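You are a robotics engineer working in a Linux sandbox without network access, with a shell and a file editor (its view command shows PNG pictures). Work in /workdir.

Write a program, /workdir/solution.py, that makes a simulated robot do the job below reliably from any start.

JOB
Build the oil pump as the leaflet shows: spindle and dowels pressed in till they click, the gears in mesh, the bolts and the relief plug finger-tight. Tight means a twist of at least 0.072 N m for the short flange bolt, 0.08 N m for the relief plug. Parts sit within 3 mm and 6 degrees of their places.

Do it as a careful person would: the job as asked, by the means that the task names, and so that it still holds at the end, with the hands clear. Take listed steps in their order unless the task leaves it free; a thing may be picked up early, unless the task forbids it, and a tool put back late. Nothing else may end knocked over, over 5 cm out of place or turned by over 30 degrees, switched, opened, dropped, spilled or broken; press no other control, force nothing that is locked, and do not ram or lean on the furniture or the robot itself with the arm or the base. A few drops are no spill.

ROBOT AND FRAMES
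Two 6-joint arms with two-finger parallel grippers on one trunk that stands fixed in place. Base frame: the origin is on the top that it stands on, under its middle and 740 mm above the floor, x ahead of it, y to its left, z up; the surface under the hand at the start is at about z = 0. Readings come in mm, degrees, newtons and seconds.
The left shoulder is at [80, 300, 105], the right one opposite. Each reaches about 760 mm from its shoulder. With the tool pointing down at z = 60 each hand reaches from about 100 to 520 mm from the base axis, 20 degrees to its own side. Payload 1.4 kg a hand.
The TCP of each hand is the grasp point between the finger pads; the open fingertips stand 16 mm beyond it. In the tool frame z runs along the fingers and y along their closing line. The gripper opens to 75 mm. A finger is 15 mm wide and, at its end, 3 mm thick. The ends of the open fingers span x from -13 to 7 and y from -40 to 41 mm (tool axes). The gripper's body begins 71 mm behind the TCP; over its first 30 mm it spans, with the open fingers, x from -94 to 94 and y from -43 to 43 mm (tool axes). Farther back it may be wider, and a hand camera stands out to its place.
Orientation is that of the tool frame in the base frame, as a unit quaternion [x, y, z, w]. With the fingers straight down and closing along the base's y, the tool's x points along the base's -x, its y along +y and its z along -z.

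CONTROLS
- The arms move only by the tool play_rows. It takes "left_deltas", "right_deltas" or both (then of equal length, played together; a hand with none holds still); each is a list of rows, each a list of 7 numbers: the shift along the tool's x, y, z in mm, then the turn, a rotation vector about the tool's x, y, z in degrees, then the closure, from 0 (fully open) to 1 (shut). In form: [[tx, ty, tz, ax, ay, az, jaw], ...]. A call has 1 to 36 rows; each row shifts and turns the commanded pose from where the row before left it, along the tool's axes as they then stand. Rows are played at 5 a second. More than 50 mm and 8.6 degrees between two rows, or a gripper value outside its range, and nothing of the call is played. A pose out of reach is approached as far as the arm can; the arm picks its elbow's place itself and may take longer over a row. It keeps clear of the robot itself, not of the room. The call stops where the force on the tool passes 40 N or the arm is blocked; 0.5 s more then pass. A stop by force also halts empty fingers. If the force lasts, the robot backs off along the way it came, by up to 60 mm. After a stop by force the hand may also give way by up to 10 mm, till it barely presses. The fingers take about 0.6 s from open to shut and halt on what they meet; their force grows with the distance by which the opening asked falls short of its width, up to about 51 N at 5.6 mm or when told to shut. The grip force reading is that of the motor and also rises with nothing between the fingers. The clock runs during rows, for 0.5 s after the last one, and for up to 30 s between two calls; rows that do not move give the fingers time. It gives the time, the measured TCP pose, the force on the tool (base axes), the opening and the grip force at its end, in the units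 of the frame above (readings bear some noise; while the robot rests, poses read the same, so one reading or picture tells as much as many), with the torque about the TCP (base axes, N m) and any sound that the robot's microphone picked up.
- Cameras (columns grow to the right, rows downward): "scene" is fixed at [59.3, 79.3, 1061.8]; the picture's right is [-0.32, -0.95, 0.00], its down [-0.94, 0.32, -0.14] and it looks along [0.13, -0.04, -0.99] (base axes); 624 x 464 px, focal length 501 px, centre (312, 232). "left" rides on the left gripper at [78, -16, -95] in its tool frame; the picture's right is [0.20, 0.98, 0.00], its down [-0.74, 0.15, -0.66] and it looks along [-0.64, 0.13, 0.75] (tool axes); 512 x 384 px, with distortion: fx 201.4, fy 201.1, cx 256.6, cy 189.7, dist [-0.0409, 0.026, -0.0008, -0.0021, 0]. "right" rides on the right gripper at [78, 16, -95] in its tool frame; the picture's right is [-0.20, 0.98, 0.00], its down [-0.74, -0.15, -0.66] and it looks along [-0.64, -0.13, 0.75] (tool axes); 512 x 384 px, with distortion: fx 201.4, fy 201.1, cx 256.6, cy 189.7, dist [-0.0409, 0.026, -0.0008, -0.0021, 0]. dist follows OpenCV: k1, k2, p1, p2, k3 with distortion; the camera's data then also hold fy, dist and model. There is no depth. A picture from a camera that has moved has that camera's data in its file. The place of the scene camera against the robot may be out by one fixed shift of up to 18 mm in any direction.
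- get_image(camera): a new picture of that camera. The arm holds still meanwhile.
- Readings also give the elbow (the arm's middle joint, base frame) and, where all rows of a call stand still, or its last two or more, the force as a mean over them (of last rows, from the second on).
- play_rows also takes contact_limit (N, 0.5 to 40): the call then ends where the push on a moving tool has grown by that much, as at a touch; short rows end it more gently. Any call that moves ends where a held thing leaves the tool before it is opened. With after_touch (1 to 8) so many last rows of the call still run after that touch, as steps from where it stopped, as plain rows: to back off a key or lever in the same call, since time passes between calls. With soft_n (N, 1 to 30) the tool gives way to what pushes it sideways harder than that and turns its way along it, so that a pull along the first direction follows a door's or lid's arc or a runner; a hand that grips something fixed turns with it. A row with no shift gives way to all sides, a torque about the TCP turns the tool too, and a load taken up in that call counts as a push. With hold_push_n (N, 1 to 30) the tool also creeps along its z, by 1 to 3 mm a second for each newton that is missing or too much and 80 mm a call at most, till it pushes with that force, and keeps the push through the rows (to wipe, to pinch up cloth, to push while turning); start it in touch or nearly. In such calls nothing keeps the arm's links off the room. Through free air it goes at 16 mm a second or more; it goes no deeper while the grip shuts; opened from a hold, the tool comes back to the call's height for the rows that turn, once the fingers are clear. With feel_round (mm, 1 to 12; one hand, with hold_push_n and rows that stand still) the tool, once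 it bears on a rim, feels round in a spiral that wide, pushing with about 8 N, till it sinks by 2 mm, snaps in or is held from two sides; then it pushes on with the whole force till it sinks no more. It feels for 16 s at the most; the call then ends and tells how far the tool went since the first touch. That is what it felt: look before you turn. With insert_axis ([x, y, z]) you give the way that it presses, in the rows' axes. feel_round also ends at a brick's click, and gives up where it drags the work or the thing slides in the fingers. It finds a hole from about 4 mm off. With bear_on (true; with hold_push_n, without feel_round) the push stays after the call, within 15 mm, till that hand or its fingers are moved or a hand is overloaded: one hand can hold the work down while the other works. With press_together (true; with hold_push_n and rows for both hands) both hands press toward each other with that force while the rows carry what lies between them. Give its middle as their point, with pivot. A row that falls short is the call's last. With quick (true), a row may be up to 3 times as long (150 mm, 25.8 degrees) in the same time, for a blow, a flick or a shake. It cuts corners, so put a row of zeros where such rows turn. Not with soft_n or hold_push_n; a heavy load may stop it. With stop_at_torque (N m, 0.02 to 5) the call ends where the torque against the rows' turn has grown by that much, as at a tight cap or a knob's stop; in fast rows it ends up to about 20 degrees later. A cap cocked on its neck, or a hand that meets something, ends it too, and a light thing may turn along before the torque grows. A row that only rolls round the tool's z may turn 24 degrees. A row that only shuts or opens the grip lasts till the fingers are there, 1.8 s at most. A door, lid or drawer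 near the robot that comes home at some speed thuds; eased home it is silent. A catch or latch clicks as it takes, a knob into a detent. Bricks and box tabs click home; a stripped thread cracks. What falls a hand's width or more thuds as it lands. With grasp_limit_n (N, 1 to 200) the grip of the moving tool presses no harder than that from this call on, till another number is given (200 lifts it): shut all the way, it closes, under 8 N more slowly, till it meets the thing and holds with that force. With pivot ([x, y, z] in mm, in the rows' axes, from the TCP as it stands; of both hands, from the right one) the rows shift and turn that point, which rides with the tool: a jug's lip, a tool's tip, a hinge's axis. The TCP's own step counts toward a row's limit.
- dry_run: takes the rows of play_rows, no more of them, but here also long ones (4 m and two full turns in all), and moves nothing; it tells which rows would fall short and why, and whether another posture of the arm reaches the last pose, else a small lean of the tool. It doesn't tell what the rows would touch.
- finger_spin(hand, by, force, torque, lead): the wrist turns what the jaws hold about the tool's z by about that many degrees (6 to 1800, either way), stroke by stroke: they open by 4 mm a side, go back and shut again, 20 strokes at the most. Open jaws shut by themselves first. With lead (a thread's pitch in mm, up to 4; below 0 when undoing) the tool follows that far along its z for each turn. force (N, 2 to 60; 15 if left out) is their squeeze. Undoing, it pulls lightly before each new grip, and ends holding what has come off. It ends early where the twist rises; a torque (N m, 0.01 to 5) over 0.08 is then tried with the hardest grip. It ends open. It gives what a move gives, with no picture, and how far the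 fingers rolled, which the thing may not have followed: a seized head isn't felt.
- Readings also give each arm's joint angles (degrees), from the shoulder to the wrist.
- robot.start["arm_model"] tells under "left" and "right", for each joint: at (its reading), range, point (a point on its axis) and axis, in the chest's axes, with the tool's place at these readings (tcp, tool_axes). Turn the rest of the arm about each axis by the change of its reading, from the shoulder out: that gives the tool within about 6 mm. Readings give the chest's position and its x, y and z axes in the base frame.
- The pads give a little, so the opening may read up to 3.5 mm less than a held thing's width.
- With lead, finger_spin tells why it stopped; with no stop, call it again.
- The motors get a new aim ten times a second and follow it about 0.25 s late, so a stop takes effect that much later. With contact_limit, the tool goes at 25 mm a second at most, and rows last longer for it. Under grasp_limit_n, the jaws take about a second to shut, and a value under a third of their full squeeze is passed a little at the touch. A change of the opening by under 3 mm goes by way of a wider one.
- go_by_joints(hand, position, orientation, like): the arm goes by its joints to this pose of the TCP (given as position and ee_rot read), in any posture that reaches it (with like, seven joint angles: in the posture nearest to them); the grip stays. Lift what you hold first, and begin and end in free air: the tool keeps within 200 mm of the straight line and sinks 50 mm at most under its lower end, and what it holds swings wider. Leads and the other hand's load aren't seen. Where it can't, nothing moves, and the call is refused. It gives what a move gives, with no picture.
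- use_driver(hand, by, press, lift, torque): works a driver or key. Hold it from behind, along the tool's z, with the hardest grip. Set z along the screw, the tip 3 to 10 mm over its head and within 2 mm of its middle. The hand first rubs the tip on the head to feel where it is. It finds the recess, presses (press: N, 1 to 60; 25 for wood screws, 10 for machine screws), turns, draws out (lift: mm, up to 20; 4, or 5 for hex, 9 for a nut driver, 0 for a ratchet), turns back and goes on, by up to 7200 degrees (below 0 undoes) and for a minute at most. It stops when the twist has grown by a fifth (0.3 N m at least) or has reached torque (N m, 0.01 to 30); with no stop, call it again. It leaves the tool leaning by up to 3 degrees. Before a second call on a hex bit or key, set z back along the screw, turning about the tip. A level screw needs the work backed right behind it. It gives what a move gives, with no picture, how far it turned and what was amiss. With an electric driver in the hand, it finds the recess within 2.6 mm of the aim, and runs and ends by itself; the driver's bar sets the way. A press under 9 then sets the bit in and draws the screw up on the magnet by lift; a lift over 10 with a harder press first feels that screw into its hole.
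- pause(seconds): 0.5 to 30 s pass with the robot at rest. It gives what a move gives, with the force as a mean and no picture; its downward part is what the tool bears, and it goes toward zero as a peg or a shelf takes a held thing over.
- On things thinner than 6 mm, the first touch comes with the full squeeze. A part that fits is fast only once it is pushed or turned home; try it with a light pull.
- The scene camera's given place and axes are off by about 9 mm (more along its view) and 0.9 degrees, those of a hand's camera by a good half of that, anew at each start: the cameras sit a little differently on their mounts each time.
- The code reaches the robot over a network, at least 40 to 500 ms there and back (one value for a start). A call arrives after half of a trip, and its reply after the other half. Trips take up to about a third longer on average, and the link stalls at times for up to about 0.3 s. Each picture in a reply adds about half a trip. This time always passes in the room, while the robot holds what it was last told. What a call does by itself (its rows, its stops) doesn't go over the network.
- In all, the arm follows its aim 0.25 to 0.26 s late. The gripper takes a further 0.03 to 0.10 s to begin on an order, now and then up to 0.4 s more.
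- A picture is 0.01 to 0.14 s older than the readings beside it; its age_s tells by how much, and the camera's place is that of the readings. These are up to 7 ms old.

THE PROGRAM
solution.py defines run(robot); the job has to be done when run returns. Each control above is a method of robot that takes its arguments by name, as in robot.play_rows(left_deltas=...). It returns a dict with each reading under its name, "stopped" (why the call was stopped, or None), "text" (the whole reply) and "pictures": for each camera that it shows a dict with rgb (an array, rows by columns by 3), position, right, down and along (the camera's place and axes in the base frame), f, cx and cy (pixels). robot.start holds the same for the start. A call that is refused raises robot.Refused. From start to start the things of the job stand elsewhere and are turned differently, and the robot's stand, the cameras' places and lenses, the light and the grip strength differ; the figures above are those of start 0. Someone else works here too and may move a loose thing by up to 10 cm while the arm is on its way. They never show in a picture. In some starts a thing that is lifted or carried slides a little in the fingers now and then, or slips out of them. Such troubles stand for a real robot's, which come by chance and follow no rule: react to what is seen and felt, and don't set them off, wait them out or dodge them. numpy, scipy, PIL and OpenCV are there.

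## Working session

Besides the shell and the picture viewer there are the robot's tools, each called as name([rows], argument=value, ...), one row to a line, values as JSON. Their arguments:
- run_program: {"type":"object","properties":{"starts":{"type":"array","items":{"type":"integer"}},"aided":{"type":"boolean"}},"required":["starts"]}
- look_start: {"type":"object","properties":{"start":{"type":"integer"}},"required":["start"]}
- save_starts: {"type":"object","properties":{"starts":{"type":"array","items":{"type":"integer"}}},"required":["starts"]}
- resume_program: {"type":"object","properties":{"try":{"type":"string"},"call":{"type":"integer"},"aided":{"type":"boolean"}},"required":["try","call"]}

Start 0 reads:
time_s: 0.0
left_position: [398.9, 297.5, 118.2]
left_ee_rot: [-0.001, 1.0, 0.0, -0.008]
left_wrist_force: [-0.6, 0.6, 0.4]
left_wrist_torque: [-0.01, 0.02, 0.01]
left_gripper_width: 75.2
left_gripper_force: 0.1
left_joint angles: [0.3, 25.8, 0.0, 74.5, 80.6, 90.0, 0.5]
left_elbow: [195.0, 299.1, 343.0]
right_position: [397.8, -297.1, 120.8]
right_ee_rot: [0.0, 1.0, 0.002, -0.015]
right_wrist_force: [0.7, -0.3, -0.9]
right_wrist_torque: [0.0, 0.01, -0.01]
right_gripper_width: 75.2
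right_gripper_force: 0.0
right_joint angles: [0.3, 26.4, 0.0, 73.3, 82.0, 89.8, 0.3]
right_elbow: [196.8, -298.8, 342.1]
chest position: [0.1, 0.0, 105.0]
chest axes: [[1.0, 0.0, 0.0], [0.0, 1.0, 0.0], [0.0, 0.0, 1.0]]
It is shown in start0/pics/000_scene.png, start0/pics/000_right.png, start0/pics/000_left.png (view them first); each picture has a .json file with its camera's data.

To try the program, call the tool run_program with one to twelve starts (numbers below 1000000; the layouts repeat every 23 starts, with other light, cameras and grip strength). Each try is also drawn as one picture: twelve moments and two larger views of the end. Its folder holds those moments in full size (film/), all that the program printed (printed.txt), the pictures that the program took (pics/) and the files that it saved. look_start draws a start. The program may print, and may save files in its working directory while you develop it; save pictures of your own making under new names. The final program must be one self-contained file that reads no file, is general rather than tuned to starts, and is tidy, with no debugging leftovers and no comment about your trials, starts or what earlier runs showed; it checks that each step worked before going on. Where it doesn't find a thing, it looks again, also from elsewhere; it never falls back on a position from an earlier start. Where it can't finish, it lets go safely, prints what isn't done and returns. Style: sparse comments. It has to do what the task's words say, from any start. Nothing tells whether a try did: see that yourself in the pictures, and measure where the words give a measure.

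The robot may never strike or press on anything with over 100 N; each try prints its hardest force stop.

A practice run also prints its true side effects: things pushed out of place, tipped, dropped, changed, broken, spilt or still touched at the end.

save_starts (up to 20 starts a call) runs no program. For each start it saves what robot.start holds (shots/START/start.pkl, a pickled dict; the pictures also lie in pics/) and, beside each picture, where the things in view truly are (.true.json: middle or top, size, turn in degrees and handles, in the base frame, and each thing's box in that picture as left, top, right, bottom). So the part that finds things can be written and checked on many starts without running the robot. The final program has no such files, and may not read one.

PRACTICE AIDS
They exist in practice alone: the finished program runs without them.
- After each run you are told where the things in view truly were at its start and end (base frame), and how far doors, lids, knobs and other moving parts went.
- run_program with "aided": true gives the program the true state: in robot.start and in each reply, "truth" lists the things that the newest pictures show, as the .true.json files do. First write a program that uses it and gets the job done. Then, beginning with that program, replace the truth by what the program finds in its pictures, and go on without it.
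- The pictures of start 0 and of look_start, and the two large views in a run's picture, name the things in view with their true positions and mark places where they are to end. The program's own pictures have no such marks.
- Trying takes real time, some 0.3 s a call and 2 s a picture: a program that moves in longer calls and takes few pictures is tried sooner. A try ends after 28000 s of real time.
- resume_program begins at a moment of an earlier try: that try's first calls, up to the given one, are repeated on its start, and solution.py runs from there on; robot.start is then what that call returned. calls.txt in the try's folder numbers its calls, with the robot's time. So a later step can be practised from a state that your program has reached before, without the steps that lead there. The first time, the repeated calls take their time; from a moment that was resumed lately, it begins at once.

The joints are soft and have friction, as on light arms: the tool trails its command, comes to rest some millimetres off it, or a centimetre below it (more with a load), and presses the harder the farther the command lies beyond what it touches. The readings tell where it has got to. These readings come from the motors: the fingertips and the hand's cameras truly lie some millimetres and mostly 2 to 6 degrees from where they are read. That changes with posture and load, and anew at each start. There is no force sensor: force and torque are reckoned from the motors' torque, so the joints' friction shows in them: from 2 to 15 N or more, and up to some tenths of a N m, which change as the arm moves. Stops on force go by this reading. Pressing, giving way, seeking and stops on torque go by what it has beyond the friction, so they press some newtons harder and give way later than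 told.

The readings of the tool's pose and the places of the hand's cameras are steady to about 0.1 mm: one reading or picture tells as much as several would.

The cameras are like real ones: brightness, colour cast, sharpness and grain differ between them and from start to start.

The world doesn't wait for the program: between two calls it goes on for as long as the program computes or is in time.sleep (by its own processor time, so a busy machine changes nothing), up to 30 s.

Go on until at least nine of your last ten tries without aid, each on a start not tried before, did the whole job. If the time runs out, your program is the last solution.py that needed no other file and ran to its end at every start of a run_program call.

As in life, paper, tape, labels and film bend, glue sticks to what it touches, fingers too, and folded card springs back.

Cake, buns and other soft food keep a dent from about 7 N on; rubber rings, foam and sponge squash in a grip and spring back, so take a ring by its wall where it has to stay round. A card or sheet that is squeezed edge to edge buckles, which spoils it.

```bash
cd /workdir; ls -laR . | head -50; cat start0/pics/*.json; nproc; free -g; python3 -V
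```

```text
.:
total 16
drwxr-xr-x  4 agent agent 4096 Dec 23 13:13 .
drwxr-xr-x 22 root  root  4096 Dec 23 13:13 ..
drwxr-xr-x  2 agent agent 4096 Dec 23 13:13 pics
drwxr-xr-x  3 agent agent 4096 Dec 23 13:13 start0

./pics:
total 8
drwxr-xr-x 2 agent agent 4096 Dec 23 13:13 .
drwxr-xr-x 4 agent agent 4096 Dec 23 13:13 ..

./start0:
total 12
drwxr-xr-x 3 agent agent 4096 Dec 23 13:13 .
drwxr-xr-x 4 agent agent 4096 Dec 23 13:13 ..
drwxr-xr-x 2 agent agent 4096 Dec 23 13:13 pics

./start0/pics:
total 984
drwxr-xr-x 2 agent agent   4096 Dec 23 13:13 .
drwxr-xr-x 3 agent agent   4096 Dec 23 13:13 ..
-rw-r--r-- 1 agent agent    272 Jan  1  1970 000_left.json
-rw-r--r-- 1 agent agent 255431 Jan  1  1970 000_left.png
-rw-r--r-- 1 agent agent    277 Jan  1  1970 000_right.json
-rw-r--r-- 1 agent agent 250695 Jan  1  1970 000_right.png
-rw-r--r-- 1 agent agent    195 Jan  1  1970 000_scene.json
-rw-r--r-- 1 agent agent 471947 Jan  1  1970 000_scene.png
{"position": [323.3, 281.6, 214.1], "right": [-0.2052, 0.9787, 0.0026], "down": [0.7474, 0.155, 0.646], "along": [0.6319, 0.1346, -0.7632], "f": 201.4, "cx": 256.6, "cy": 189.7, "fy": 201.1, "dist": [-0.0409, 0.026, -0.0008, -0.0021, 0], "model": "radial", "age_s": 0.028}{"position": [322.7, -281.7, 218.6], "right": [0.2027, 0.9793, -0.0023], "down": [0.7561, -0.1551, 0.6358], "along": [0.6223, -0.1306, -0.7719], "f": 201.4, "cx": 256.6, "cy": 189.7, "fy": 201.1, "dist": [-0.0409, 0.026, -0.0008, -0.0021, 0], "model": "radial", "age_s": 0.018}{"position": [59.3, 79.3, 1061.8], "right": [-0.3188, -0.9478, 0.0], "down": [-0.9388, 0.3158, -0.1374], "along": [0.1302, -0.0438, -0.9905], "f": 500.8, "cx": 312.0, "cy": 232.0, "age_s": 0.111}2
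               total        used        free      shared  buff/cache   available
Mem:               3           0           3           0           0           3
Swap:              0           0           0
Python 3.13.15
```

View /workdir/start0/pics/000_scene.png

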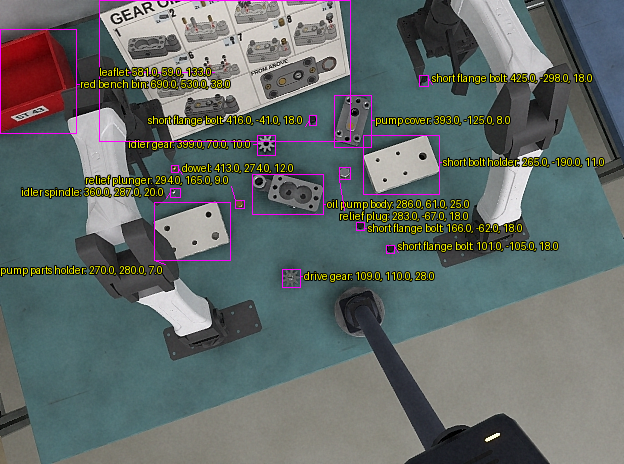

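View /workdir/start0/pics/000_right.png

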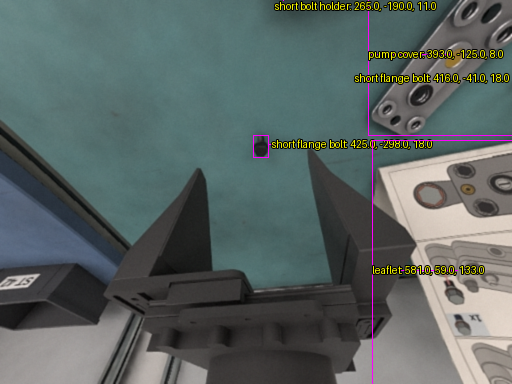

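View /workdir/start0/pics/000_left.png

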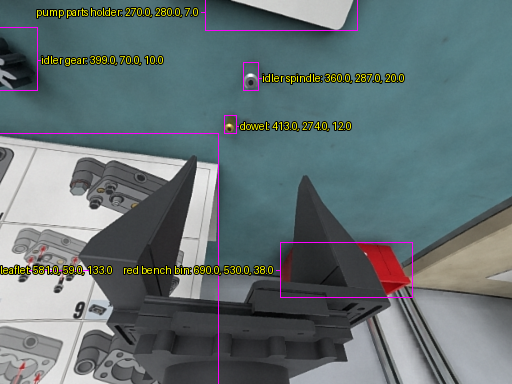

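save_starts(starts=[0,1,2,3,4,5,6,7,8,9,10,11,12,13,14,15,16,17,18,19])

```text
shots/0: start.pkl, pics/000_scene.true.json, pics/000_right.true.json, pics/000_left.true.json
shots/1: start.pkl, pics/000_scene.true.json, pics/000_right.true.json, pics/000_left.true.json
shots/2: start.pkl, pics/000_scene.true.json, pics/000_right.true.json, pics/000_left.true.json
shots/3: start.pkl, pics/000_scene.true.json, pics/000_right.true.json, pics/000_left.true.json
shots/4: start.pkl, pics/000_scene.true.json, pics/000_right.true.json, pics/000_left.true.json
shots/5: start.pkl, pics/000_scene.true.json, pics/000_right.true.json, pics/000_left.true.json
shots/6: start.pkl, pics/000_scene.true.json, pics/000_right.true.json, pics/000_left.true.json
shots/7: start.pkl, pics/000_scene.true.json, pics/000_right.true.json, pics/000_left.true.json
shots/8: start.pkl, pics/000_scene.true.json, pics/000_right.true.json, pics/000_left.true.json
shots/9: start.pkl, pics/000_scene.true.json, pics/000_right.true.json, pics/000_left.true.json
shots/10: start.pkl, pics/000_scene.true.json, pics/000_right.true.json, pics/000_left.true.json
shots/11: start.pkl, pics/000_scene.true.json, pics/000_right.true.json, pics/000_left.true.json
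shots/12: start.pkl, pics/000_scene.true.json, pics/000_right.true.json, pics/000_left.true.json
shots/13: start.pkl, pics/000_scene.true.json, pics/000_right.true.json, pics/000_left.true.json
shots/14: start.pkl, pics/000_scene.true.json, pics/000_right.true.json, pics/000_left.true.json
shots/15: start.pkl, pics/000_scene.true.json, pics/000_right.true.json, pics/000_left.true.json
shots/16: start.pkl, pics/000_scene.true.json, pics/000_right.true.json, pics/000_left.true.json
shots/17: start.pkl, pics/000_scene.true.json, pics/000_right.true.json, pics/000_left.true.json
shots/18: start.pkl, pics/000_scene.true.json, pics/000_right.true.json, pics/000_left.true.json
shots/19: start.pkl, pics/000_scene.true.json, pics/000_right.true.json, pics/000_left.true.json
```

look_start(start=1)

```text
time_s: 0.0
left_position: [396.1, 297.1, 108.2]
left_ee_rot: [0.0, 1.0, -0.001, -0.014]
left_wrist_force: [-0.7, -0.1, 0.9]
left_wrist_torque: [-0.05, 0.05, 0.05]
left_gripper_width: 75.1
left_gripper_force: 0.1
left_joint angles: [0.4, 25.7, 0.0, 77.1, 78.8, 89.9, 0.4]
left_elbow: [194.0, 299.1, 342.9]
right_position: [398.8, -297.0, 118.5]
right_ee_rot: [-0.001, 1.0, 0.002, -0.014]
right_wrist_force: [0.3, -0.2, -0.4]
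right_wrist_torque: [0.02, -0.02, 0.01]
right_gripper_width: 75.1
right_gripper_force: 0.1
right_joint angles: [0.4, 26.5, 0.0, 73.6, 81.6, 89.8, 0.3]
right_elbow: [198.1, -299.0, 340.8]
chest position: [0.0, 0.0, 105.0]
chest axes: [[1.0, 0.0, 0.0], [0.0, 1.0, 0.0], [0.0, 0.0, 1.0]]
pictures: runs/002_start1/pics/000_scene.png, runs/002_start1/pics/000_right.png, runs/002_start1/pics/000_left.png
```

save_starts(starts=[20,21,22,23,24,25,26,27,28,29,30,31,32,33,34,35,36,37,38,39])

```text
shots/20: start.pkl, pics/000_scene.true.json, pics/000_right.true.json, pics/000_left.true.json
shots/21: start.pkl, pics/000_scene.true.json, pics/000_right.true.json, pics/000_left.true.json
shots/22: start.pkl, pics/000_scene.true.json, pics/000_right.true.json, pics/000_left.true.json
shots/23: start.pkl, pics/000_scene.true.json, pics/000_right.true.json, pics/000_left.true.json
shots/24: start.pkl, pics/000_scene.true.json, pics/000_right.true.json, pics/000_left.true.json
shots/25: start.pkl, pics/000_scene.true.json, pics/000_right.true.json, pics/000_left.true.json
shots/26: start.pkl, pics/000_scene.true.json, pics/000_right.true.json, pics/000_left.true.json
shots/27: start.pkl, pics/000_scene.true.json, pics/000_right.true.json, pics/000_left.true.json
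shots/28: start.pkl, pics/000_scene.true.json, pics/000_right.true.json, pics/000_left.true.json
shots/29: start.pkl, pics/000_scene.true.json, pics/000_right.true.json, pics/000_left.true.json
shots/30: start.pkl, pics/000_scene.true.json, pics/000_right.true.json, pics/000_left.true.json
shots/31: start.pkl, pics/000_scene.true.json, pics/000_right.true.json, pics/000_left.true.json
shots/32: start.pkl, pics/000_scene.true.json, pics/000_right.true.json, pics/000_left.true.json
shots/33: start.pkl, pics/000_scene.true.json, pics/000_right.true.json, pics/000_left.true.json
shots/34: start.pkl, pics/000_scene.true.json, pics/000_right.true.json, pics/000_left.true.json
shots/35: start.pkl, pics/000_scene.true.json, pics/000_right.true.json, pics/000_left.true.json
shots/36: start.pkl, pics/000_scene.true.json, pics/000_right.true.json, pics/000_left.true.json
shots/37: start.pkl, pics/000_scene.true.json, pics/000_right.true.json, pics/000_left.true.json
shots/38: start.pkl, pics/000_scene.true.json, pics/000_right.true.json, pics/000_left.true.json
shots/39: start.pkl, pics/000_scene.true.json, pics/000_right.true.json, pics/000_left.true.json
```

```bash
cd /workdir; ls shots/0 shots/0/pics; cat shots/0/pics/000_scene.true.json; echo; python3 -c "
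import pickle
d=pickle.load(open('shots/0/start.pkl','rb'))
for k,v in d.items():
    if k=='pictures':
        for c,p in v.items(): print(c,{a:(b if a!='rgb' else b.shape) for a,b in p.items()})
    else: print(k,repr(v))
"; pip list 2>/dev/null; which gcc g++ cc clang
```

```text
shots/0:
pics
start.pkl

shots/0/pics:
000_left.json
000_left.png
000_left.true.json
000_right.json
000_right.png
000_right.true.json
000_scene.json
000_scene.png
000_scene.true.json
{"time_s": 0.0, "things": [{"name": "oil pump body", "centre": [286.0, 61.0, 25.0], "size": [147.0, 58.0, 50.0], "yaw": 56.0, "tilt": 0, "foot_top_z": [0.0, 50.0], "box": [252, 174, 323, 214]}, {"name": "idler gear", "centre": [399.0, 70.0, 10.0], "size": [37.0, 38.0, 20.0], "yaw": -169.0, "tilt": 0, "foot_top_z": [0.0, 20.0], "box": [257, 135, 275, 155]}, {"name": "drive gear", "centre": [109.0, 110.0, 28.0], "size": [37.0, 38.0, 56.0], "yaw": -106.0, "tilt": 0, "foot_top_z": [0.0, 57.0], "box": [282, 269, 300, 287]}, {"name": "pump cover", "centre": [393.0, -125.0, 8.0], "size": [108.0, 58.0, 15.0], "yaw": -35.0, "tilt": 0, "foot_top_z": [0.0, 15.0], "box": [334, 95, 371, 147]}, {"name": "relief plunger", "centre": [294.0, 165.0, 9.0], "size": [16.0, 16.0, 18.0], "yaw": 41.0, "tilt": 0, "foot_top_z": [0.0, 18.0], "box": [235, 200, 244, 208]}, {"name": "idler spindle", "centre": [360.0, 287.0, 20.0], "size": [12.0, 12.0, 40.0], "yaw": -42.0, "tilt": 0, "foot_top_z": [0.0, 40.0], "box": [170, 188, 180, 197]}, {"name": "dowel", "centre": [413.0, 274.0, 12.0], "size": [10.0, 10.0, 23.0], "yaw": -38.0, "tilt": 0, "foot_top_z": [0.0, 23.0], "box": [171, 165, 178, 172]}, {"name": "short flange bolt", "centre": [425.0, -298.0, 18.0], "size": [17.0, 17.0, 36.0], "yaw": 163.0, "tilt": 0, "foot_top_z": [0.0, 36.0], "box":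 [419, 75, 428, 86]}, {"name": "short flange bolt", "centre": [101.0, -105.0, 18.0], "size": [17.0, 17.0, 36.0], "yaw": -94.0, "tilt": 0, "foot_top_z": [0.0, 36.0], "box": [386, 245, 394, 253]}, {"name": "short flange bolt", "centre": [166.0, -62.0, 18.0], "size": [17.0, 17.0, 36.0], "yaw": -35.0, "tilt": 0, "foot_top_z": [0.0, 36.0], "box": [356, 222, 364, 230]}, {"name": "short flange bolt", "centre": [416.0, -41.0, 18.0], "size": [17.0, 17.0, 36.0], "yaw": -70.0, "tilt": 0, "foot_top_z": [0.0, 36.0], "box": [309, 115, 316, 125]}, {"name": "relief plug", "centre": [283.0, -67.0, 18.0], "size": [24.0, 24.0, 36.0], "yaw": 83.0, "tilt": 0, "foot_top_z": [0.0, 37.0], "box": [339, 167, 350, 179]}, {"name": "pump parts holder", "centre": [270.0, 280.0, 7.0], "size": [140.0, 92.0, 14.0], "yaw": -90.0, "tilt": 0, "foot_top_z": [0.0, 14.0], "box": [154, 202, 230, 260]}, {"name": "short bolt holder", "centre": [265.0, -190.0, 11.0], "size": [144.0, 84.0, 22.0], "yaw": -90.0, "tilt": 0, "foot_top_z": [0.0, 22.0], "box": [363, 135, 439, 194]}, {"name": "leaflet", "centre": [581.0, 59.0, 133.0], "size": [420.0, 193.0, 265.0], "yaw": -87.0, "tilt": 0, "foot_top_z": [0.0, 265.0], "box": [99, 0, 350, 141]}, {"name": "red bench bin", "centre": [690.0, 530.0, 38.0], "size": [200.0, 140.0, 75.0], "yaw": -88.0, "tilt": 0, "foot_top_z": [0.0, 75.0], "box": [0, 29, 76, 133]}]}
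stopped None
text 'time_s: 0.0\nleft_position: [398.9, 297.5, 118.2]\nleft_ee_rot: [-0.001, 1.0, 0.0, -0.008]\nleft_wrist_force: [-0.6, 0.6, 0.4]\nleft_wrist_torque: [-0.01, 0.02, 0.01]\nleft_gripper_width: 75.2\nleft_gripper_force: 0.1\nleft_joint angles: [0.3, 25.8, 0.0, 74.5, 80.6, 90.0, 0.5]\nleft_elbow: [195.0, 299.1, 343.0]\nright_position: [397.8, -297.1, 120.8]\nright_ee_rot: [0.0, 1.0, 0.002, -0.015]\nright_wrist_force: [0.7, -0.3, -0.9]\nright_wrist_torque: [0.0, 0.01, -0.01]\nright_gripper_width: 75.2\nright_gripper_force: 0.0\nright_joint angles: [0.3, 26.4, 0.0, 73.3, 82.0, 89.8, 0.3]\nright_elbow: [196.8, -298.8, 342.1]\nchest position: [0.1, 0.0, 105.0]\nchest axes: [[1.0, 0.0, 0.0], [0.0, 1.0, 0.0], [0.0, 0.0, 1.0]]'
time_s 0.0
left_position [398.9, 297.5, 118.2]
left_ee_rot [-0.001, 1.0, 0.0, -0.008]
left_wrist_force [-0.6, 0.6, 0.4]
left_wrist_torque [-0.01, 0.02, 0.01]
left_gripper_width 75.2
left_gripper_force 0.1
left_joint angles [0.3, 25.8, 0.0, 74.5, 80.6, 90.0, 0.5]
left_elbow [195.0, 299.1, 343.0]
right_position [397.8, -297.1, 120.8]
right_ee_rot [0.0, 1.0, 0.002, -0.015]
right_wrist_force [0.7, -0.3, -0.9]
right_wrist_torque [0.0, 0.01, -0.01]
right_gripper_width 75.2
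right_gripper_force 0.0
right_joint angles [0.3, 26.4, 0.0, 73.3, 82.0, 89.8, 0.3]
right_elbow [196.8, -298.8, 342.1]
chest position [0.1, 0.0, 105.0]
chest axes [[1.0, 0.0, 0.0], [0.0, 1.0, 0.0], [0.0, 0.0, 1.0]]
scene {'position': array([  59.3,   79.3, 1061.8]), 'right': array([-0.3188, -0.9478,  0.    ]), 'down': array([-0.9388,  0.3158, -0.1374]), 'along': array([ 0.1302, -0.0438, -0.9905]), 'f': 500.8, 'cx': 312.0, 'cy': 232.0, 'age_s': 0.111, 'rgb': (464, 624, 3)}
right {'position': array([ 322.7, -281.7,  218.6]), 'right': array([ 0.2027,  0.9793, -0.0023]), 'down': array([ 0.7561, -0.1551,  0.6358]), 'along': array([ 0.6223, -0.1306, -0.7719]), 'f': 201.4, 'cx': 256.6, 'cy': 189.7, 'fy': 201.1, 'dist': array([-0.0409,  0.026 , -0.0008, -0.0021,  0.    ]), 'model': 'radial', 'age_s': 0.018, 'rgb': (384, 512, 3)}
left {'position': array([323.3, 281.6, 214.1]), 'right': array([-0.2052,  0.9787,  0.0026]), 'down': array([0.7474, 0.155 , 0.646 ]), 'along': array([ 0.6319,  0.1346, -0.7632]), 'f': 201.4, 'cx': 256.6, 'cy': 189.7, 'fy': 201.1, 'dist': array([-0.0409,  0.026 , -0.0008, -0.0021,  0.    ]), 'model': 'radial', 'age_s': 0.028, 'rgb': (384, 512, 3)}
arm_model {'left': {'at': [0.33, 25.81, 0.0, 74.54, 80.59, 89.98, 0.45], 'range': [[-148.0, 173.0], [-88.0, 118.0], [0.0, 0.0], [2.0, 175.0], [-88.0, 88.0], [2.0, 178.0], [-118.0, 118.0]], 'point': [[60.0, 300.0, -40.9], [80.0, 299.9, 0.0], [80.0, 299.9, 0.0], [194.9, 299.2, 237.7], [446.7, 297.7, 252.7], [485.0, 297.5, 178.1], [444.9, 297.8, 143.4]], 'axis': [[0.0, 0.0, -1.0], [0.0058, 1.0, 0.0], [0.0, 0.0, 0.0], [0.0058, 1.0, 0.0], [0.0058, 1.0, 0.0], [0.9999, -0.0058, -0.0163], [0.0163, 0.0002, 0.9999]], 'slides': [False, False, False, False, False, False, False], 'tcp': [398.8, 297.6, 13.2], 'tool_axes': [[-0.9999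, -0.0021, 0.0163], [-0.0021, 1.0, -0.0002], [-0.0163, -0.0002, -0.9999]]}, 'right': {'at': [0.34, 26.38, 0.0, 73.3, 81.99, 89.81, 0.35], 'range': [[-148.0, 173.0], [-88.0, 118.0], [0.0, 0.0], [2.0, 175.0], [-88.0, 88.0], [2.0, 178.0], [-118.0, 118.0]], 'point': [[60.0, -300.0, -40.9], [80.0, -299.9, 0.0], [80.0, -299.9, 0.0], [197.3, -299.2, 236.5], [448.9, -297.7, 254.5], [486.2, -297.5, 179.3], [445.7, -297.6, 145.2]], 'axis': [[0.0, 0.0, 1.0], [-0.0059, 1.0, 0.0], [0.0, 0.0, 0.0], [-0.0059, 1.0, 0.0], [-0.0059, 1.0, 0.0], [-0.9996, -0.0059, 0.0293], [-0.0293, 0.0031, -0.9996]], 'slides': [False, False, False, False, False, False, False], 'tcp': [397.9, -297.2, 15.6], 'tool_axes': [[-0.9996, 0.0001, 0.0293], [0.0002, 1.0, 0.0031], [-0.0293, 0.0031, -0.9996]]}}which: no gcc in (/usr/local/sbin:/usr/local/bin:/usr/sbin:/usr/bin:/sbin:/bin)
which: no g++ in (/usr/local/sbin:/usr/local/bin:/usr/sbin:/usr/bin:/sbin:/bin)
which: no cc in (/usr/local/sbin:/usr/local/bin:/usr/sbin:/usr/bin:/sbin:/bin)
which: no clang in (/usr/local/sbin:/usr/local/bin:/usr/sbin:/usr/bin:/sbin:/bin)
```

View /workdir/runs/002_start1/pics/000_scene.png

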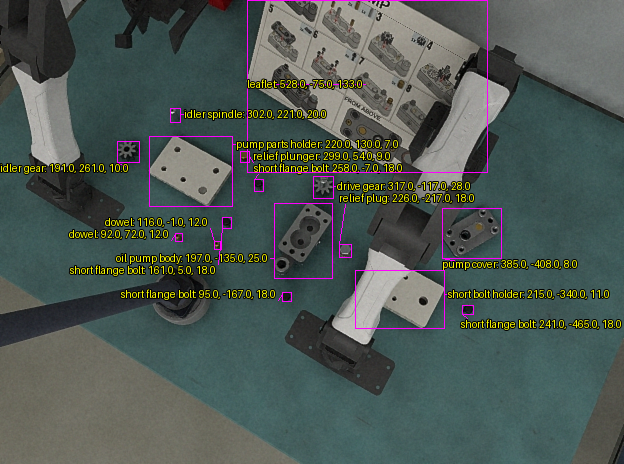

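```bash
cd /workdir; mkdir -p tools; cat > tools/tab.py <<'E'
import json,glob,pickle,numpy as np
for s in range(40):
    th={}
    for c in ['scene','left','right']:
        for t in json.load(open(f'shots/{s}/pics/000_{c}.true.json'))['things']:
            th.setdefault((t['name'],tuple(t['centre'])),(t,[]))[1].append(c[0])
    d=pickle.load(open(f'shots/{s}/start.pkl','rb'))
    p=d['pictures']['scene']
    print('==',s,p['position'],p['along'],p['f'],d['left_position'],d['right_position'],d['chest position'],d['pictures']['left']['f'],d['pictures']['right']['f'])
    if s<3 or s in(23,24):
      for k,(t,c) in th.items(): print('   ',t['name'],t['centre'],t['size'],t['yaw'],t['tilt'],t['foot_top_z'],''.join(c))
E
python3 tools/tab.py; python3 -c "
import cv2,scipy,numpy,PIL;print(cv2.__version__,scipy.__version__,numpy.__version__,PIL.__version__)
import pkgutil;print(sorted(m.name for m in pkgutil.iter_modules() if 'site-packages' in str(m.module_finder.path)))"; lscpu | head -30
```

```text
== 0 [  59.3   79.3 1061.8] [ 0.1302 -0.0438 -0.9905] 500.8 [398.9, 297.5, 118.2] [397.8, -297.1, 120.8] [0.1, 0.0, 105.0] 201.4 201.4
    oil pump body [286.0, 61.0, 25.0] [147.0, 58.0, 50.0] 56.0 0 [0.0, 50.0] slr
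    idler gear [399.0, 70.0, 10.0] [37.0, 38.0, 20.0] -169.0 0 [0.0, 20.0] slr
    drive gear [109.0, 110.0, 28.0] [37.0, 38.0, 56.0] -106.0 0 [0.0, 57.0] slr
    pump cover [393.0, -125.0, 8.0] [108.0, 58.0, 15.0] -35.0 0 [0.0, 15.0] slr
    relief plunger [294.0, 165.0, 9.0] [16.0, 16.0, 18.0] 41.0 0 [0.0, 18.0] slr
    idler spindle [360.0, 287.0, 20.0] [12.0, 12.0, 40.0] -42.0 0 [0.0, 40.0] slr
    dowel [413.0, 274.0, 12.0] [10.0, 10.0, 23.0] -38.0 0 [0.0, 23.0] slr
    short flange bolt [425.0, -298.0, 18.0] [17.0, 17.0, 36.0] 163.0 0 [0.0, 36.0] slr
    short flange bolt [101.0, -105.0, 18.0] [17.0, 17.0, 36.0] -94.0 0 [0.0, 36.0] slr
    short flange bolt [166.0, -62.0, 18.0] [17.0, 17.0, 36.0] -35.0 0 [0.0, 36.0] slr
    short flange bolt [416.0, -41.0, 18.0] [17.0, 17.0, 36.0] -70.0 0 [0.0, 36.0] slr
    relief plug [283.0, -67.0, 18.0] [24.0, 24.0, 36.0] 83.0 0 [0.0, 37.0] slr
    pump parts holder [270.0, 280.0, 7.0] [140.0, 92.0, 14.0] -90.0 0 [0.0, 14.0] slr
    short bolt holder [265.0, -190.0, 11.0] [144.0, 84.0, 22.0] -90.0 0 [0.0, 22.0] slr
    leaflet [581.0, 59.0, 133.0] [420.0, 193.0, 265.0] -87.0 0 [0.0, 265.0] slr
    red bench bin [690.0, 530.0, 38.0] [200.0, 140.0, 75.0] -88.0 0 [0.0, 75.0] slr
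== 1 [ -40.8 -294.2 1071.3] [ 0.2518  0.1515 -0.9559] 570.4 [396.1, 297.1, 108.2] [398.8, -297.0, 118.5] [0.0, 0.0, 105.0] 201.4 201.4
    oil pump body [197.0, -135.0, 25.0] [147.0, 58.0, 50.0] 177.0 0 [0.0, 50.0] slr
    idler gear [191.0, 261.0, 10.0] [37.0, 38.0, 20.0] 46.0 0 [0.0, 20.0] slr
    drive gear [317.0, -117.0, 28.0] [37.0, 38.0, 56.0] 124.0 0 [0.0, 57.0] slr
    pump cover [385.0, -408.0, 8.0] [108.0, 58.0, 15.0] 151.0 0 [0.0, 15.0] slr
    relief plunger [299.0, 54.0, 9.0] [16.0, 16.0, 18.0] 19.0 0 [0.0, 18.0] slr
    idler spindle [302.0, 221.0, 20.0] [12.0, 12.0, 40.0] -19.0 0 [0.0, 40.0] slr
    dowel [116.0, -1.0, 12.0] [10.0, 10.0, 23.0] 102.0 0 [0.0, 23.0] slr
    dowel [92.0, 72.0, 12.0] [10.0, 10.0, 23.0] -162.0 0 [0.0, 23.0] slr
    short flange bolt [241.0, -465.0, 18.0] [17.0, 17.0, 36.0] 71.0 0 [0.0, 36.0] slr
    short flange bolt [95.0, -167.0, 18.0] [17.0, 17.0, 36.0] 142.0 0 [0.0, 36.0] slr
    short flange bolt [161.0, 5.0, 18.0] [17.0, 17.0, 36.0] -130.0 0 [0.0, 36.0] slr
    short flange bolt [258.0, -7.0, 18.0] [17.0, 17.0, 36.0] -71.0 0 [0.0, 36.0] slr
    relief plug [226.0, -217.0, 18.0] [24.0, 24.0, 36.0] 148.0 0 [0.0, 37.0] slr
    short bolt holder [215.0, -340.0, 11.0] [144.0, 84.0, 22.0] -90.0 0 [0.0, 22.0] slr
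    leaflet [528.0, -75.0, 133.0] [420.0, 193.0, 265.0] -94.0 0 [0.0, 265.0] slr
    pump parts holder [220.0, 130.0, 7.0] [140.0, 92.0, 14.0] -90.0 0 [0.0, 14.0] slr
== 2 [-184.6  972.7  456.9] [ 0.4767 -0.8064 -0.35  ] 490.9 [397.8, 297.1, 113.7] [397.7, -297.3, 120.8] [0.0, 0.1, 105.0] 201.4 201.4
    oil pump body [376.0, 202.0, 25.0] [147.0, 58.0, 50.0] 118.0 0 [0.0, 50.0] slr
    idler gear [409.0, 340.0, 10.0] [37.0, 38.0, 20.0] -85.0 0 [0.0, 20.0] slr
    drive gear [185.0, 232.0, 28.0] [37.0, 38.0, 56.0] 51.0 0 [0.0, 57.0] slr
    pump cover [396.0, 26.0, 8.0] [108.0, 58.0, 15.0] -143.0 0 [0.0, 15.0] slr
    relief plunger [377.0, 485.0, 9.0] [16.0, 16.0, 18.0] -81.0 0 [0.0, 18.0] slr
    idler spindle [243.0, 277.0, 20.0] [12.0, 12.0, 40.0] 155.0 0 [0.0, 40.0] slr
    dowel [529.0, 534.0, 12.0] [10.0, 10.0, 23.0] 77.0 0 [0.0, 23.0] slr
    dowel [149.0, 376.0, 12.0] [10.0, 10.0, 23.0] 105.0 0 [0.0, 23.0] slr
    short flange bolt [420.0, -69.0, 18.0] [17.0, 17.0, 36.0] 63.0 0 [0.0, 36.0] slr
    short flange bolt [116.0, -94.0, 18.0] [17.0, 17.0, 36.0] 102.0 0 [0.0, 36.0] slr
    short flange bolt [360.0, 347.0, 18.0] [17.0, 17.0, 36.0] 128.0 0 [0.0, 36.0] slr
    short flange bolt [228.0, 137.0, 18.0] [17.0, 17.0, 36.0] 180.0 0 [0.0, 36.0] slr
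    relief plug [355.0, -69.0, 18.0] [24.0, 24.0, 36.0] 92.0 0 [0.0, 37.0] slr
    leaflet [605.0, 238.0, 133.0] [420.0, 193.0, 265.0] -87.0 0 [0.0, 265.0] slr
    pump parts holder [270.0, 480.0, 7.0] [140.0, 92.0, 14.0] -90.0 0 [0.0, 14.0] slr
    short bolt holder [265.0, 10.0, 11.0] [144.0, 84.0, 22.0] -90.0 0 [0.0, 22.0] slr
== 3 [-131.3   23.6 1048.9] [ 0.3677  0.1385 -0.9196] 529.7 [398.1, 296.8, 125.7] [399.2, -297.0, 126.9] [0.0, 0.0, 104.9] 201.4 201.4
== 4 [-149.4  394.5  812.7] [ 0.4044 -0.4775 -0.78  ] 527.6 [397.1, 297.0, 114.2] [396.8, -296.7, 122.0] [-0.1, 0.1, 105.0] 201.4 201.4
== 5 [  41.7   90.7 1054.9] [ 0.1952 -0.1988 -0.9604] 559.5 [398.0, 297.3, 117.3] [397.4, -297.0, 121.1] [-0.3, 0.1, 105.1] 201.4 201.4
== 6 [ -86.9    7.2 1049.5] [ 0.2414  0.0102 -0.9704] 500.9 [397.7, 297.3, 113.2] [397.9, -297.2, 120.0] [-0.1, 0.1, 105.0] 201.4 201.4
== 7 [  85.6  121.4 1061.8] [ 0.1285 -0.2275 -0.9653] 607.0 [396.7, 297.0, 114.1] [397.9, -296.9, 120.4] [-0.0, -0.0, 104.8] 201.4 201.4
== 8 [-12.5   1.5 978.3] [ 0.2689 -0.0589 -0.9614] 493.0 [396.1, 297.0, 114.6] [396.9, -297.1, 122.1] [-0.0, -0.1, 105.1] 201.4 201.4
== 9 [-41.6 110.4 981.3] [ 0.2795 -0.1642 -0.946 ] 532.1 [397.5, 297.2, 105.9] [397.8, -296.8, 119.1] [-0.0, -0.1, 104.9] 201.4 201.4
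== 10 [  47.9 -175.   972.9] [ 0.2991  0.1974 -0.9336] 558.5 [396.4, 297.2, 116.4] [396.6, -297.1, 123.3] [0.1, 0.2, 105.1] 201.4 201.4
== 11 [-93.1   7.8 962.5] [ 0.3915  0.0809 -0.9166] 607.1 [398.6, 297.0, 121.5] [397.4, -296.9, 123.1] [0.1, 0.0, 104.9] 201.4 201.4
== 12 [  61.    92.3 1019.7] [ 0.2661 -0.1131 -0.9573] 541.5 [397.9, 297.2, 111.8] [397.9, -297.0, 119.3] [0.1, 0.1, 105.1] 201.4 201.4
== 13 [-276.3 -379.   732.8] [ 0.526   0.5535 -0.6457] 637.4 [396.8, 296.9, 112.3] [398.1, -297.0, 119.2] [-0.1, -0.1, 105.0] 201.4 201.4
== 14 [-222.4 -341.6  867.1] [ 0.4947  0.4914 -0.7169] 623.8 [397.8, 296.5, 127.1] [399.3, -297.2, 127.1] [0.1, -0.2, 105.0] 201.4 201.4
== 15 [  66.1   65.4 1045.1] [ 0.192   0.023  -0.9811] 497.8 [397.4, 296.7, 102.0] [398.0, -296.9, 120.9] [0.2, -0.0, 105.0] 201.4 201.4
== 16 [-318.1 -179.8  712.7] [ 0.6529  0.3842 -0.6527] 558.1 [397.7, 296.7, 114.4] [397.8, -297.0, 121.3] [-0.1, -0.1, 105.0] 201.4 201.4
== 17 [  43.1 -191.8  960.7] [ 0.2406  0.1931 -0.9512] 529.4 [397.8, 296.9, 113.9] [397.5, -297.3, 121.2] [-0.0, -0.0, 105.2] 201.4 201.4
== 18 [ 70.4 216.9 973. ] [ 0.2061 -0.1895 -0.96  ] 537.2 [398.3, 296.7, 113.7] [397.8, -296.7, 121.1] [0.1, 0.0, 105.1] 201.4 201.4
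== 19 [ -379.5 -1126.7  1336.4] [ 0.3586  0.5749 -0.7355] 637.4 [397.7, 297.0, 114.8] [396.6, -297.4, 122.3] [0.1, -0.0, 105.1] 201.4 201.4
== 20 [  53.6  -67.8 1067.2] [ 0.1868  0.0521 -0.981 ] 546.4 [397.1, 297.8, 122.1] [398.9, -297.2, 127.3] [-0.0, 0.0, 105.0] 201.4 201.4
== 21 [  46.1   56.9 1007.4] [ 0.2468 -0.1351 -0.9596] 540.1 [398.3, 297.3, 113.6] [396.8, -297.2, 120.9] [-0.0, 0.1, 105.0] 201.4 201.4
== 22 [-127.2   59.6 1017.5] [ 0.4024 -0.1458 -0.9038] 637.4 [396.3, 296.8, 113.4] [398.1, -297.2, 120.1] [0.1, 0.0, 105.1] 201.4 201.4
== 23 [  61.1 -213.9 1025.5] [ 0.1314  0.2682 -0.9544] 604.7 [398.7, 297.8, 118.2] [397.6, -297.1, 120.5] [0.2, -0.0, 105.2] 201.4 201.4
    oil pump body [286.0, 61.0, 25.0] [147.0, 58.0, 50.0] 56.0 0 [0.0, 50.0] slr
    idler gear [399.0, 70.0, 10.0] [37.0, 38.0, 20.0] -169.0 0 [0.0, 20.0] slr
    drive gear [109.0, 110.0, 28.0] [37.0, 38.0, 56.0] -106.0 0 [0.0, 57.0] slr
    pump cover [393.0, -125.0, 8.0] [108.0, 58.0, 15.0] -35.0 0 [0.0, 15.0] slr
    relief plunger [294.0, 165.0, 9.0] [16.0, 16.0, 18.0] 41.0 0 [0.0, 18.0] slr
    idler spindle [360.0, 287.0, 20.0] [12.0, 12.0, 40.0] -42.0 0 [0.0, 40.0] slr
    dowel [207.0, 381.0, 12.0] [10.0, 10.0, 23.0] -27.0 0 [0.0, 23.0] slr
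    dowel [413.0, 274.0, 12.0] [10.0, 10.0, 23.0] -38.0 0 [0.0, 23.0] slr
    short flange bolt [425.0, -298.0, 18.0] [17.0, 17.0, 36.0] 163.0 0 [0.0, 36.0] slr
    short flange bolt [101.0, -105.0, 18.0] [17.0, 17.0, 36.0] -94.0 0 [0.0, 36.0] slr
    short flange bolt [166.0, -62.0, 18.0] [17.0, 17.0, 36.0] -35.0 0 [0.0, 36.0] slr
    short flange bolt [416.0, -41.0, 18.0] [17.0, 17.0, 36.0] -70.0 0 [0.0, 36.0] slr
    relief plug [283.0, -67.0, 18.0] [24.0, 24.0, 36.0] 83.0 0 [0.0, 37.0] slr
    pump parts holder [270.0, 280.0, 7.0] [140.0, 92.0, 14.0] -90.0 0 [0.0, 14.0] slr
    short bolt holder [265.0, -190.0, 11.0] [144.0, 84.0, 22.0] -90.0 0 [0.0, 22.0] slr
    leaflet [581.0, 59.0, 133.0] [420.0, 193.0, 265.0] -87.0 0 [0.0, 265.0] slr
== 24 [ -27.5  -78.8 1097.2] [ 0.1896  0.0114 -0.9818] 534.0 [396.1, 296.9, 108.0] [399.0, -297.0, 118.6] [0.1, 0.0, 104.9] 201.4 201.4
    oil pump body [197.0, -135.0, 25.0] [147.0, 58.0, 50.0] 177.0 0 [0.0, 50.0] slr
    idler gear [191.0, 261.0, 10.0] [37.0, 38.0, 20.0] 46.0 0 [0.0, 20.0] slr
    drive gear [317.0, -117.0, 28.0] [37.0, 38.0, 56.0] 124.0 0 [0.0, 57.0] slr
    pump cover [385.0, -408.0, 8.0] [108.0, 58.0, 15.0] 151.0 0 [0.0, 15.0] slr
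    relief plunger [299.0, 54.0, 9.0] [16.0, 16.0, 18.0] 19.0 0 [0.0, 18.0] slr
    idler spindle [302.0, 221.0, 20.0] [12.0, 12.0, 40.0] -19.0 0 [0.0, 40.0] slr
    short flange bolt [241.0, -465.0, 18.0] [17.0, 17.0, 36.0] 71.0 0 [0.0, 36.0] slr
    short flange bolt [95.0, -167.0, 18.0] [17.0, 17.0, 36.0] 142.0 0 [0.0, 36.0] slr
    short flange bolt [161.0, 5.0, 18.0] [17.0, 17.0, 36.0] -130.0 0 [0.0, 36.0] slr
    short flange bolt [258.0, -7.0, 18.0] [17.0, 17.0, 36.0] -71.0 0 [0.0, 36.0] slr
    relief plug [226.0, -217.0, 18.0] [24.0, 24.0, 36.0] 148.0 0 [0.0, 37.0] slr
    short bolt holder [215.0, -340.0, 11.0] [144.0, 84.0, 22.0] -90.0 0 [0.0, 22.0] slr
    leaflet [528.0, -75.0, 133.0] [420.0, 193.0, 265.0] -94.0 0 [0.0, 265.0] slr
    pump parts holder [220.0, 130.0, 7.0] [140.0, 92.0, 14.0] -90.0 0 [0.0, 14.0] slr
    red bench bin [640.0, 380.0, 38.0] [200.0, 140.0, 75.0] -88.0 0 [0.0, 75.0] slr
== 25 [-206.   980.2  394.6] [ 0.4988 -0.8183 -0.2857] 492.6 [397.5, 296.6, 113.9] [397.6, -297.3, 121.0] [0.0, -0.1, 105.0] 201.4 201.4
== 26 [-314.9  934.7 1084.5] [ 0.3749 -0.5717 -0.7298] 637.4 [398.0, 297.1, 126.0] [399.3, -296.9, 127.1] [-0.1, 0.1, 104.9] 201.4 201.4
== 27 [-164.9  708.1 1038.9] [ 0.3531 -0.5838 -0.7311] 637.4 [397.4, 296.8, 114.2] [396.9, -296.6, 121.5] [-0.0, 0.1, 105.0] 201.4 201.4
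== 28 [ -40.5  115.4 1025.6] [ 0.285  -0.2236 -0.9321] 555.1 [398.1, 297.3, 117.4] [397.8, -297.3, 121.1] [0.0, -0.1, 105.1] 201.4 201.4
== 29 [ 9.0000e-01 -5.5400e+01  1.0682e+03] [ 0.1762  0.0255 -0.984 ] 511.1 [397.4, 297.2, 113.3] [398.1, -297.1, 120.1] [-0.1, -0.0, 105.1] 201.4 201.4
== 30 [ -49.3   -4.  1059.1] [ 0.3536 -0.0681 -0.9329] 637.4 [396.4, 296.8, 114.1] [398.1, -296.7, 120.6] [0.0, -0.0, 105.1] 201.4 201.4
== 31 [-40.1  79.3 959.5] [ 0.2857 -0.1536 -0.9459] 453.8 [396.3, 297.0, 114.5] [396.8, -297.1, 121.8] [0.0, -0.1, 105.1] 201.4 201.4
== 32 [-57.6 210.2 960.5] [ 0.3451 -0.1916 -0.9188] 550.6 [397.6, 297.2, 106.0] [397.6, -297.1, 119.3] [-0.0, -0.1, 105.1] 201.4 201.4
== 33 [-115.6 -417.   789.7] [ 0.4207  0.4921 -0.7621] 587.6 [396.7, 297.0, 116.4] [396.8, -297.0, 123.5] [-0.0, 0.3, 104.9] 201.4 201.4
== 34 [ -99.8  -95.7 1321.1] [ 0.2629  0.1424 -0.9543] 637.4 [398.6, 296.9, 121.5] [397.5, -297.0, 123.3] [0.2, 0.0, 104.9] 201.4 201.4
== 35 [ 141.4 -187.5 1005.6] [ 0.1229  0.1142 -0.9858] 512.6 [398.3, 297.0, 111.6] [397.8, -297.1, 119.1] [-0.0, 0.0, 105.0] 201.4 201.4
== 36 [ -72.9  -48.6 1007. ] [ 0.3613  0.2001 -0.9107] 637.4 [397.0, 297.1, 112.4] [398.1, -297.1, 119.3] [-0.0, -0.0, 105.1] 201.4 201.4
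== 37 [ -514.3 -1032.9  1168. ] [ 0.448   0.6725 -0.5891] 637.4 [397.1, 296.2, 127.2] [399.2, -297.2, 127.1] [0.1, -0.1, 105.0] 201.4 201.4
== 38 [-231.6 -313.4  799.2] [ 0.4787  0.5058 -0.7176] 619.9 [397.6, 296.8, 102.0] [397.8, -296.9, 121.1] [-0.0, 0.0, 105.0] 201.4 201.4
== 39 [ -73.8  334.7 1395.2] [ 0.2992 -0.1104 -0.9478] 637.4 [397.5, 297.1, 113.9] [398.0, -296.7, 121.1] [0.1, 0.0, 104.9] 201.4 201.4
4.12.0 1.16.1 2.3.5 12.3.0
['OpenGL', 'PIL', 'absl', 'etils', 'fsspec', 'glfw', 'importlib_resources', 'mujoco', 'numpy', 'scipy', 'typing_extensions', 'zipp']bash: lscpu: command not found
```

```bash
cd /workdir; cat > tools/mont.py <<'E'
import cv2,numpy as np,sys
def mont(ims,cols,out,scale=1):
    ims=[cv2.resize(i,None,fx=scale,fy=scale,interpolation=cv2.INTER_CUBIC if scale>1 else cv2.INTER_AREA) if scale!=1 else i for i in ims]
    h=max(i.shape[0] for i in ims);w=max(i.shape[1] for i in ims)
    rows=(len(ims)+cols-1)//cols
    M=np.zeros((rows*h,cols*w,3),np.uint8)
    for k,i in enumerate(ims):
        M[k//cols*h:k//cols*h+i.shape[0],k%cols*w:k%cols*w+i.shape[1]]=i
    cv2.imwrite(out,M)
if __name__=='__main__':
    out,cols,scale=sys.argv[1],int(sys.argv[2]),float(sys.argv[3])
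    ims=[]
    for f in sys.argv[4:]:
        i=cv2.imread(f); cv2.putText(i,f[-34:],(2,10),0,0.35,(0,255,255),1); ims.append(i)
    mont(ims,cols,out,scale)
E
mkdir -p v; python3 tools/mont.py v/m1.png 3 1 shots/{2,3,4,13,16,19}/pics/000_scene.png; python3 tools/mont.py v/m2.png 3 1 shots/{14,25,33,36,37,38}/pics/000_scene.png
```

```text
(no output)
```

View /workdir/v/m1.png

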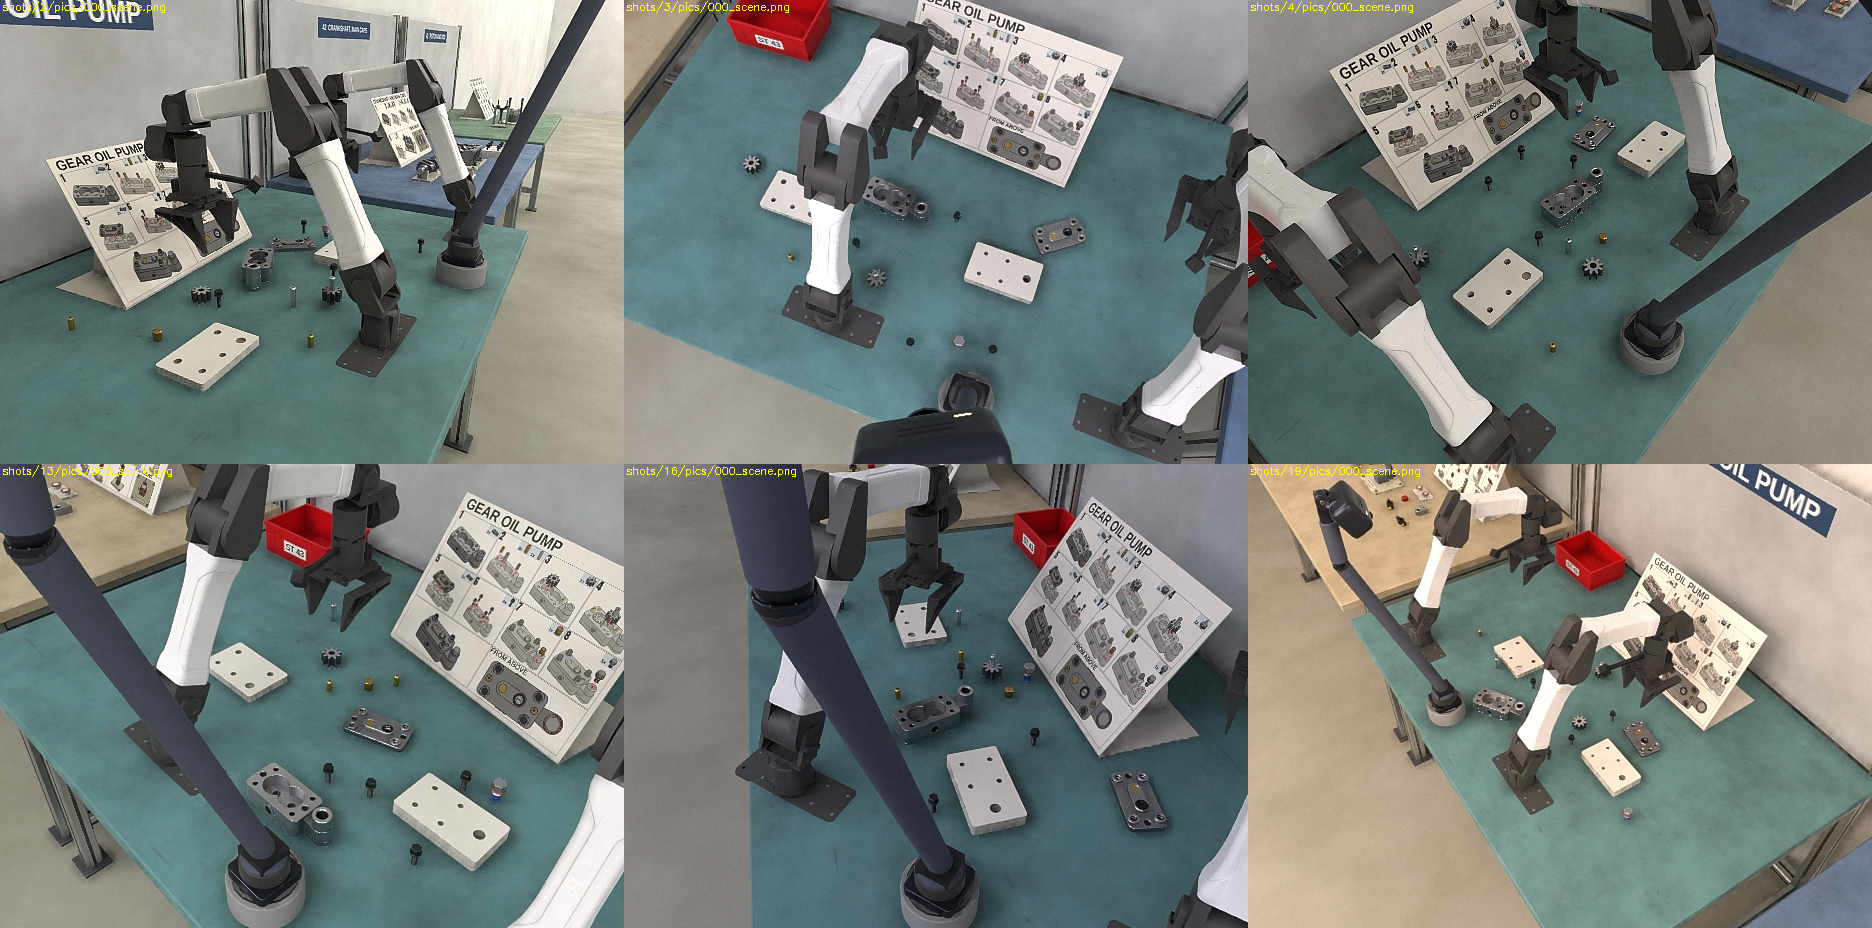

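save_starts(starts=[40,41,42,43,44,45,46,47,48,49,50,51,52,53,54,55,56,57,58,59])

```text
shots/40: start.pkl, pics/000_scene.true.json, pics/000_right.true.json, pics/000_left.true.json
shots/41: start.pkl, pics/000_scene.true.json, pics/000_right.true.json, pics/000_left.true.json
shots/42: start.pkl, pics/000_scene.true.json, pics/000_right.true.json, pics/000_left.true.json
shots/43: start.pkl, pics/000_scene.true.json, pics/000_right.true.json, pics/000_left.true.json
shots/44: start.pkl, pics/000_scene.true.json, pics/000_right.true.json, pics/000_left.true.json
shots/45: start.pkl, pics/000_scene.true.json, pics/000_right.true.json, pics/000_left.true.json
shots/46: start.pkl, pics/000_scene.true.json, pics/000_right.true.json, pics/000_left.true.json
shots/47: start.pkl, pics/000_scene.true.json, pics/000_right.true.json, pics/000_left.true.json
shots/48: start.pkl, pics/000_scene.true.json, pics/000_right.true.json, pics/000_left.true.json
shots/49: start.pkl, pics/000_scene.true.json, pics/000_right.true.json, pics/000_left.true.json
shots/50: start.pkl, pics/000_scene.true.json, pics/000_right.true.json, pics/000_left.true.json
shots/51: start.pkl, pics/000_scene.true.json, pics/000_right.true.json, pics/000_left.true.json
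shots/52: start.pkl, pics/000_scene.true.json, pics/000_right.true.json, pics/000_left.true.json
shots/53: start.pkl, pics/000_scene.true.json, pics/000_right.true.json, pics/000_left.true.json
shots/54: start.pkl, pics/000_scene.true.json, pics/000_right.true.json, pics/000_left.true.json
shots/55: start.pkl, pics/000_scene.true.json, pics/000_right.true.json, pics/000_left.true.json
shots/56: start.pkl, pics/000_scene.true.json, pics/000_right.true.json, pics/000_left.true.json
shots/57: start.pkl, pics/000_scene.true.json, pics/000_right.true.json, pics/000_left.true.json
shots/58: start.pkl, pics/000_scene.true.json, pics/000_right.true.json, pics/000_left.true.json
shots/59: start.pkl, pics/000_scene.true.json, pics/000_right.true.json, pics/000_left.true.json
```

save_starts(starts=[60,61,62,63,64,65,66,67,68,69,70,71,72,73,74,75,76,77,78,79])

```text
shots/60: start.pkl, pics/000_scene.true.json, pics/000_right.true.json, pics/000_left.true.json
shots/61: start.pkl, pics/000_scene.true.json, pics/000_right.true.json, pics/000_left.true.json
shots/62: start.pkl, pics/000_scene.true.json, pics/000_right.true.json, pics/000_left.true.json
shots/63: start.pkl, pics/000_scene.true.json, pics/000_right.true.json, pics/000_left.true.json
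shots/64: start.pkl, pics/000_scene.true.json, pics/000_right.true.json, pics/000_left.true.json
shots/65: start.pkl, pics/000_scene.true.json, pics/000_right.true.json, pics/000_left.true.json
shots/66: start.pkl, pics/000_scene.true.json, pics/000_right.true.json, pics/000_left.true.json
shots/67: start.pkl, pics/000_scene.true.json, pics/000_right.true.json, pics/000_left.true.json
shots/68: start.pkl, pics/000_scene.true.json, pics/000_right.true.json, pics/000_left.true.json
shots/69: start.pkl, pics/000_scene.true.json, pics/000_right.true.json, pics/000_left.true.json
shots/70: start.pkl, pics/000_scene.true.json, pics/000_right.true.json, pics/000_left.true.json
shots/71: start.pkl, pics/000_scene.true.json, pics/000_right.true.json, pics/000_left.true.json
shots/72: start.pkl, pics/000_scene.true.json, pics/000_right.true.json, pics/000_left.true.json
shots/73: start.pkl, pics/000_scene.true.json, pics/000_right.true.json, pics/000_left.true.json
shots/74: start.pkl, pics/000_scene.true.json, pics/000_right.true.json, pics/000_left.true.json
shots/75: start.pkl, pics/000_scene.true.json, pics/000_right.true.json, pics/000_left.true.json
shots/76: start.pkl, pics/000_scene.true.json, pics/000_right.true.json, pics/000_left.true.json
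shots/77: start.pkl, pics/000_scene.true.json, pics/000_right.true.json, pics/000_left.true.json
shots/78: start.pkl, pics/000_scene.true.json, pics/000_right.true.json, pics/000_left.true.json
shots/79: start.pkl, pics/000_scene.true.json, pics/000_right.true.json, pics/000_left.true.json
```

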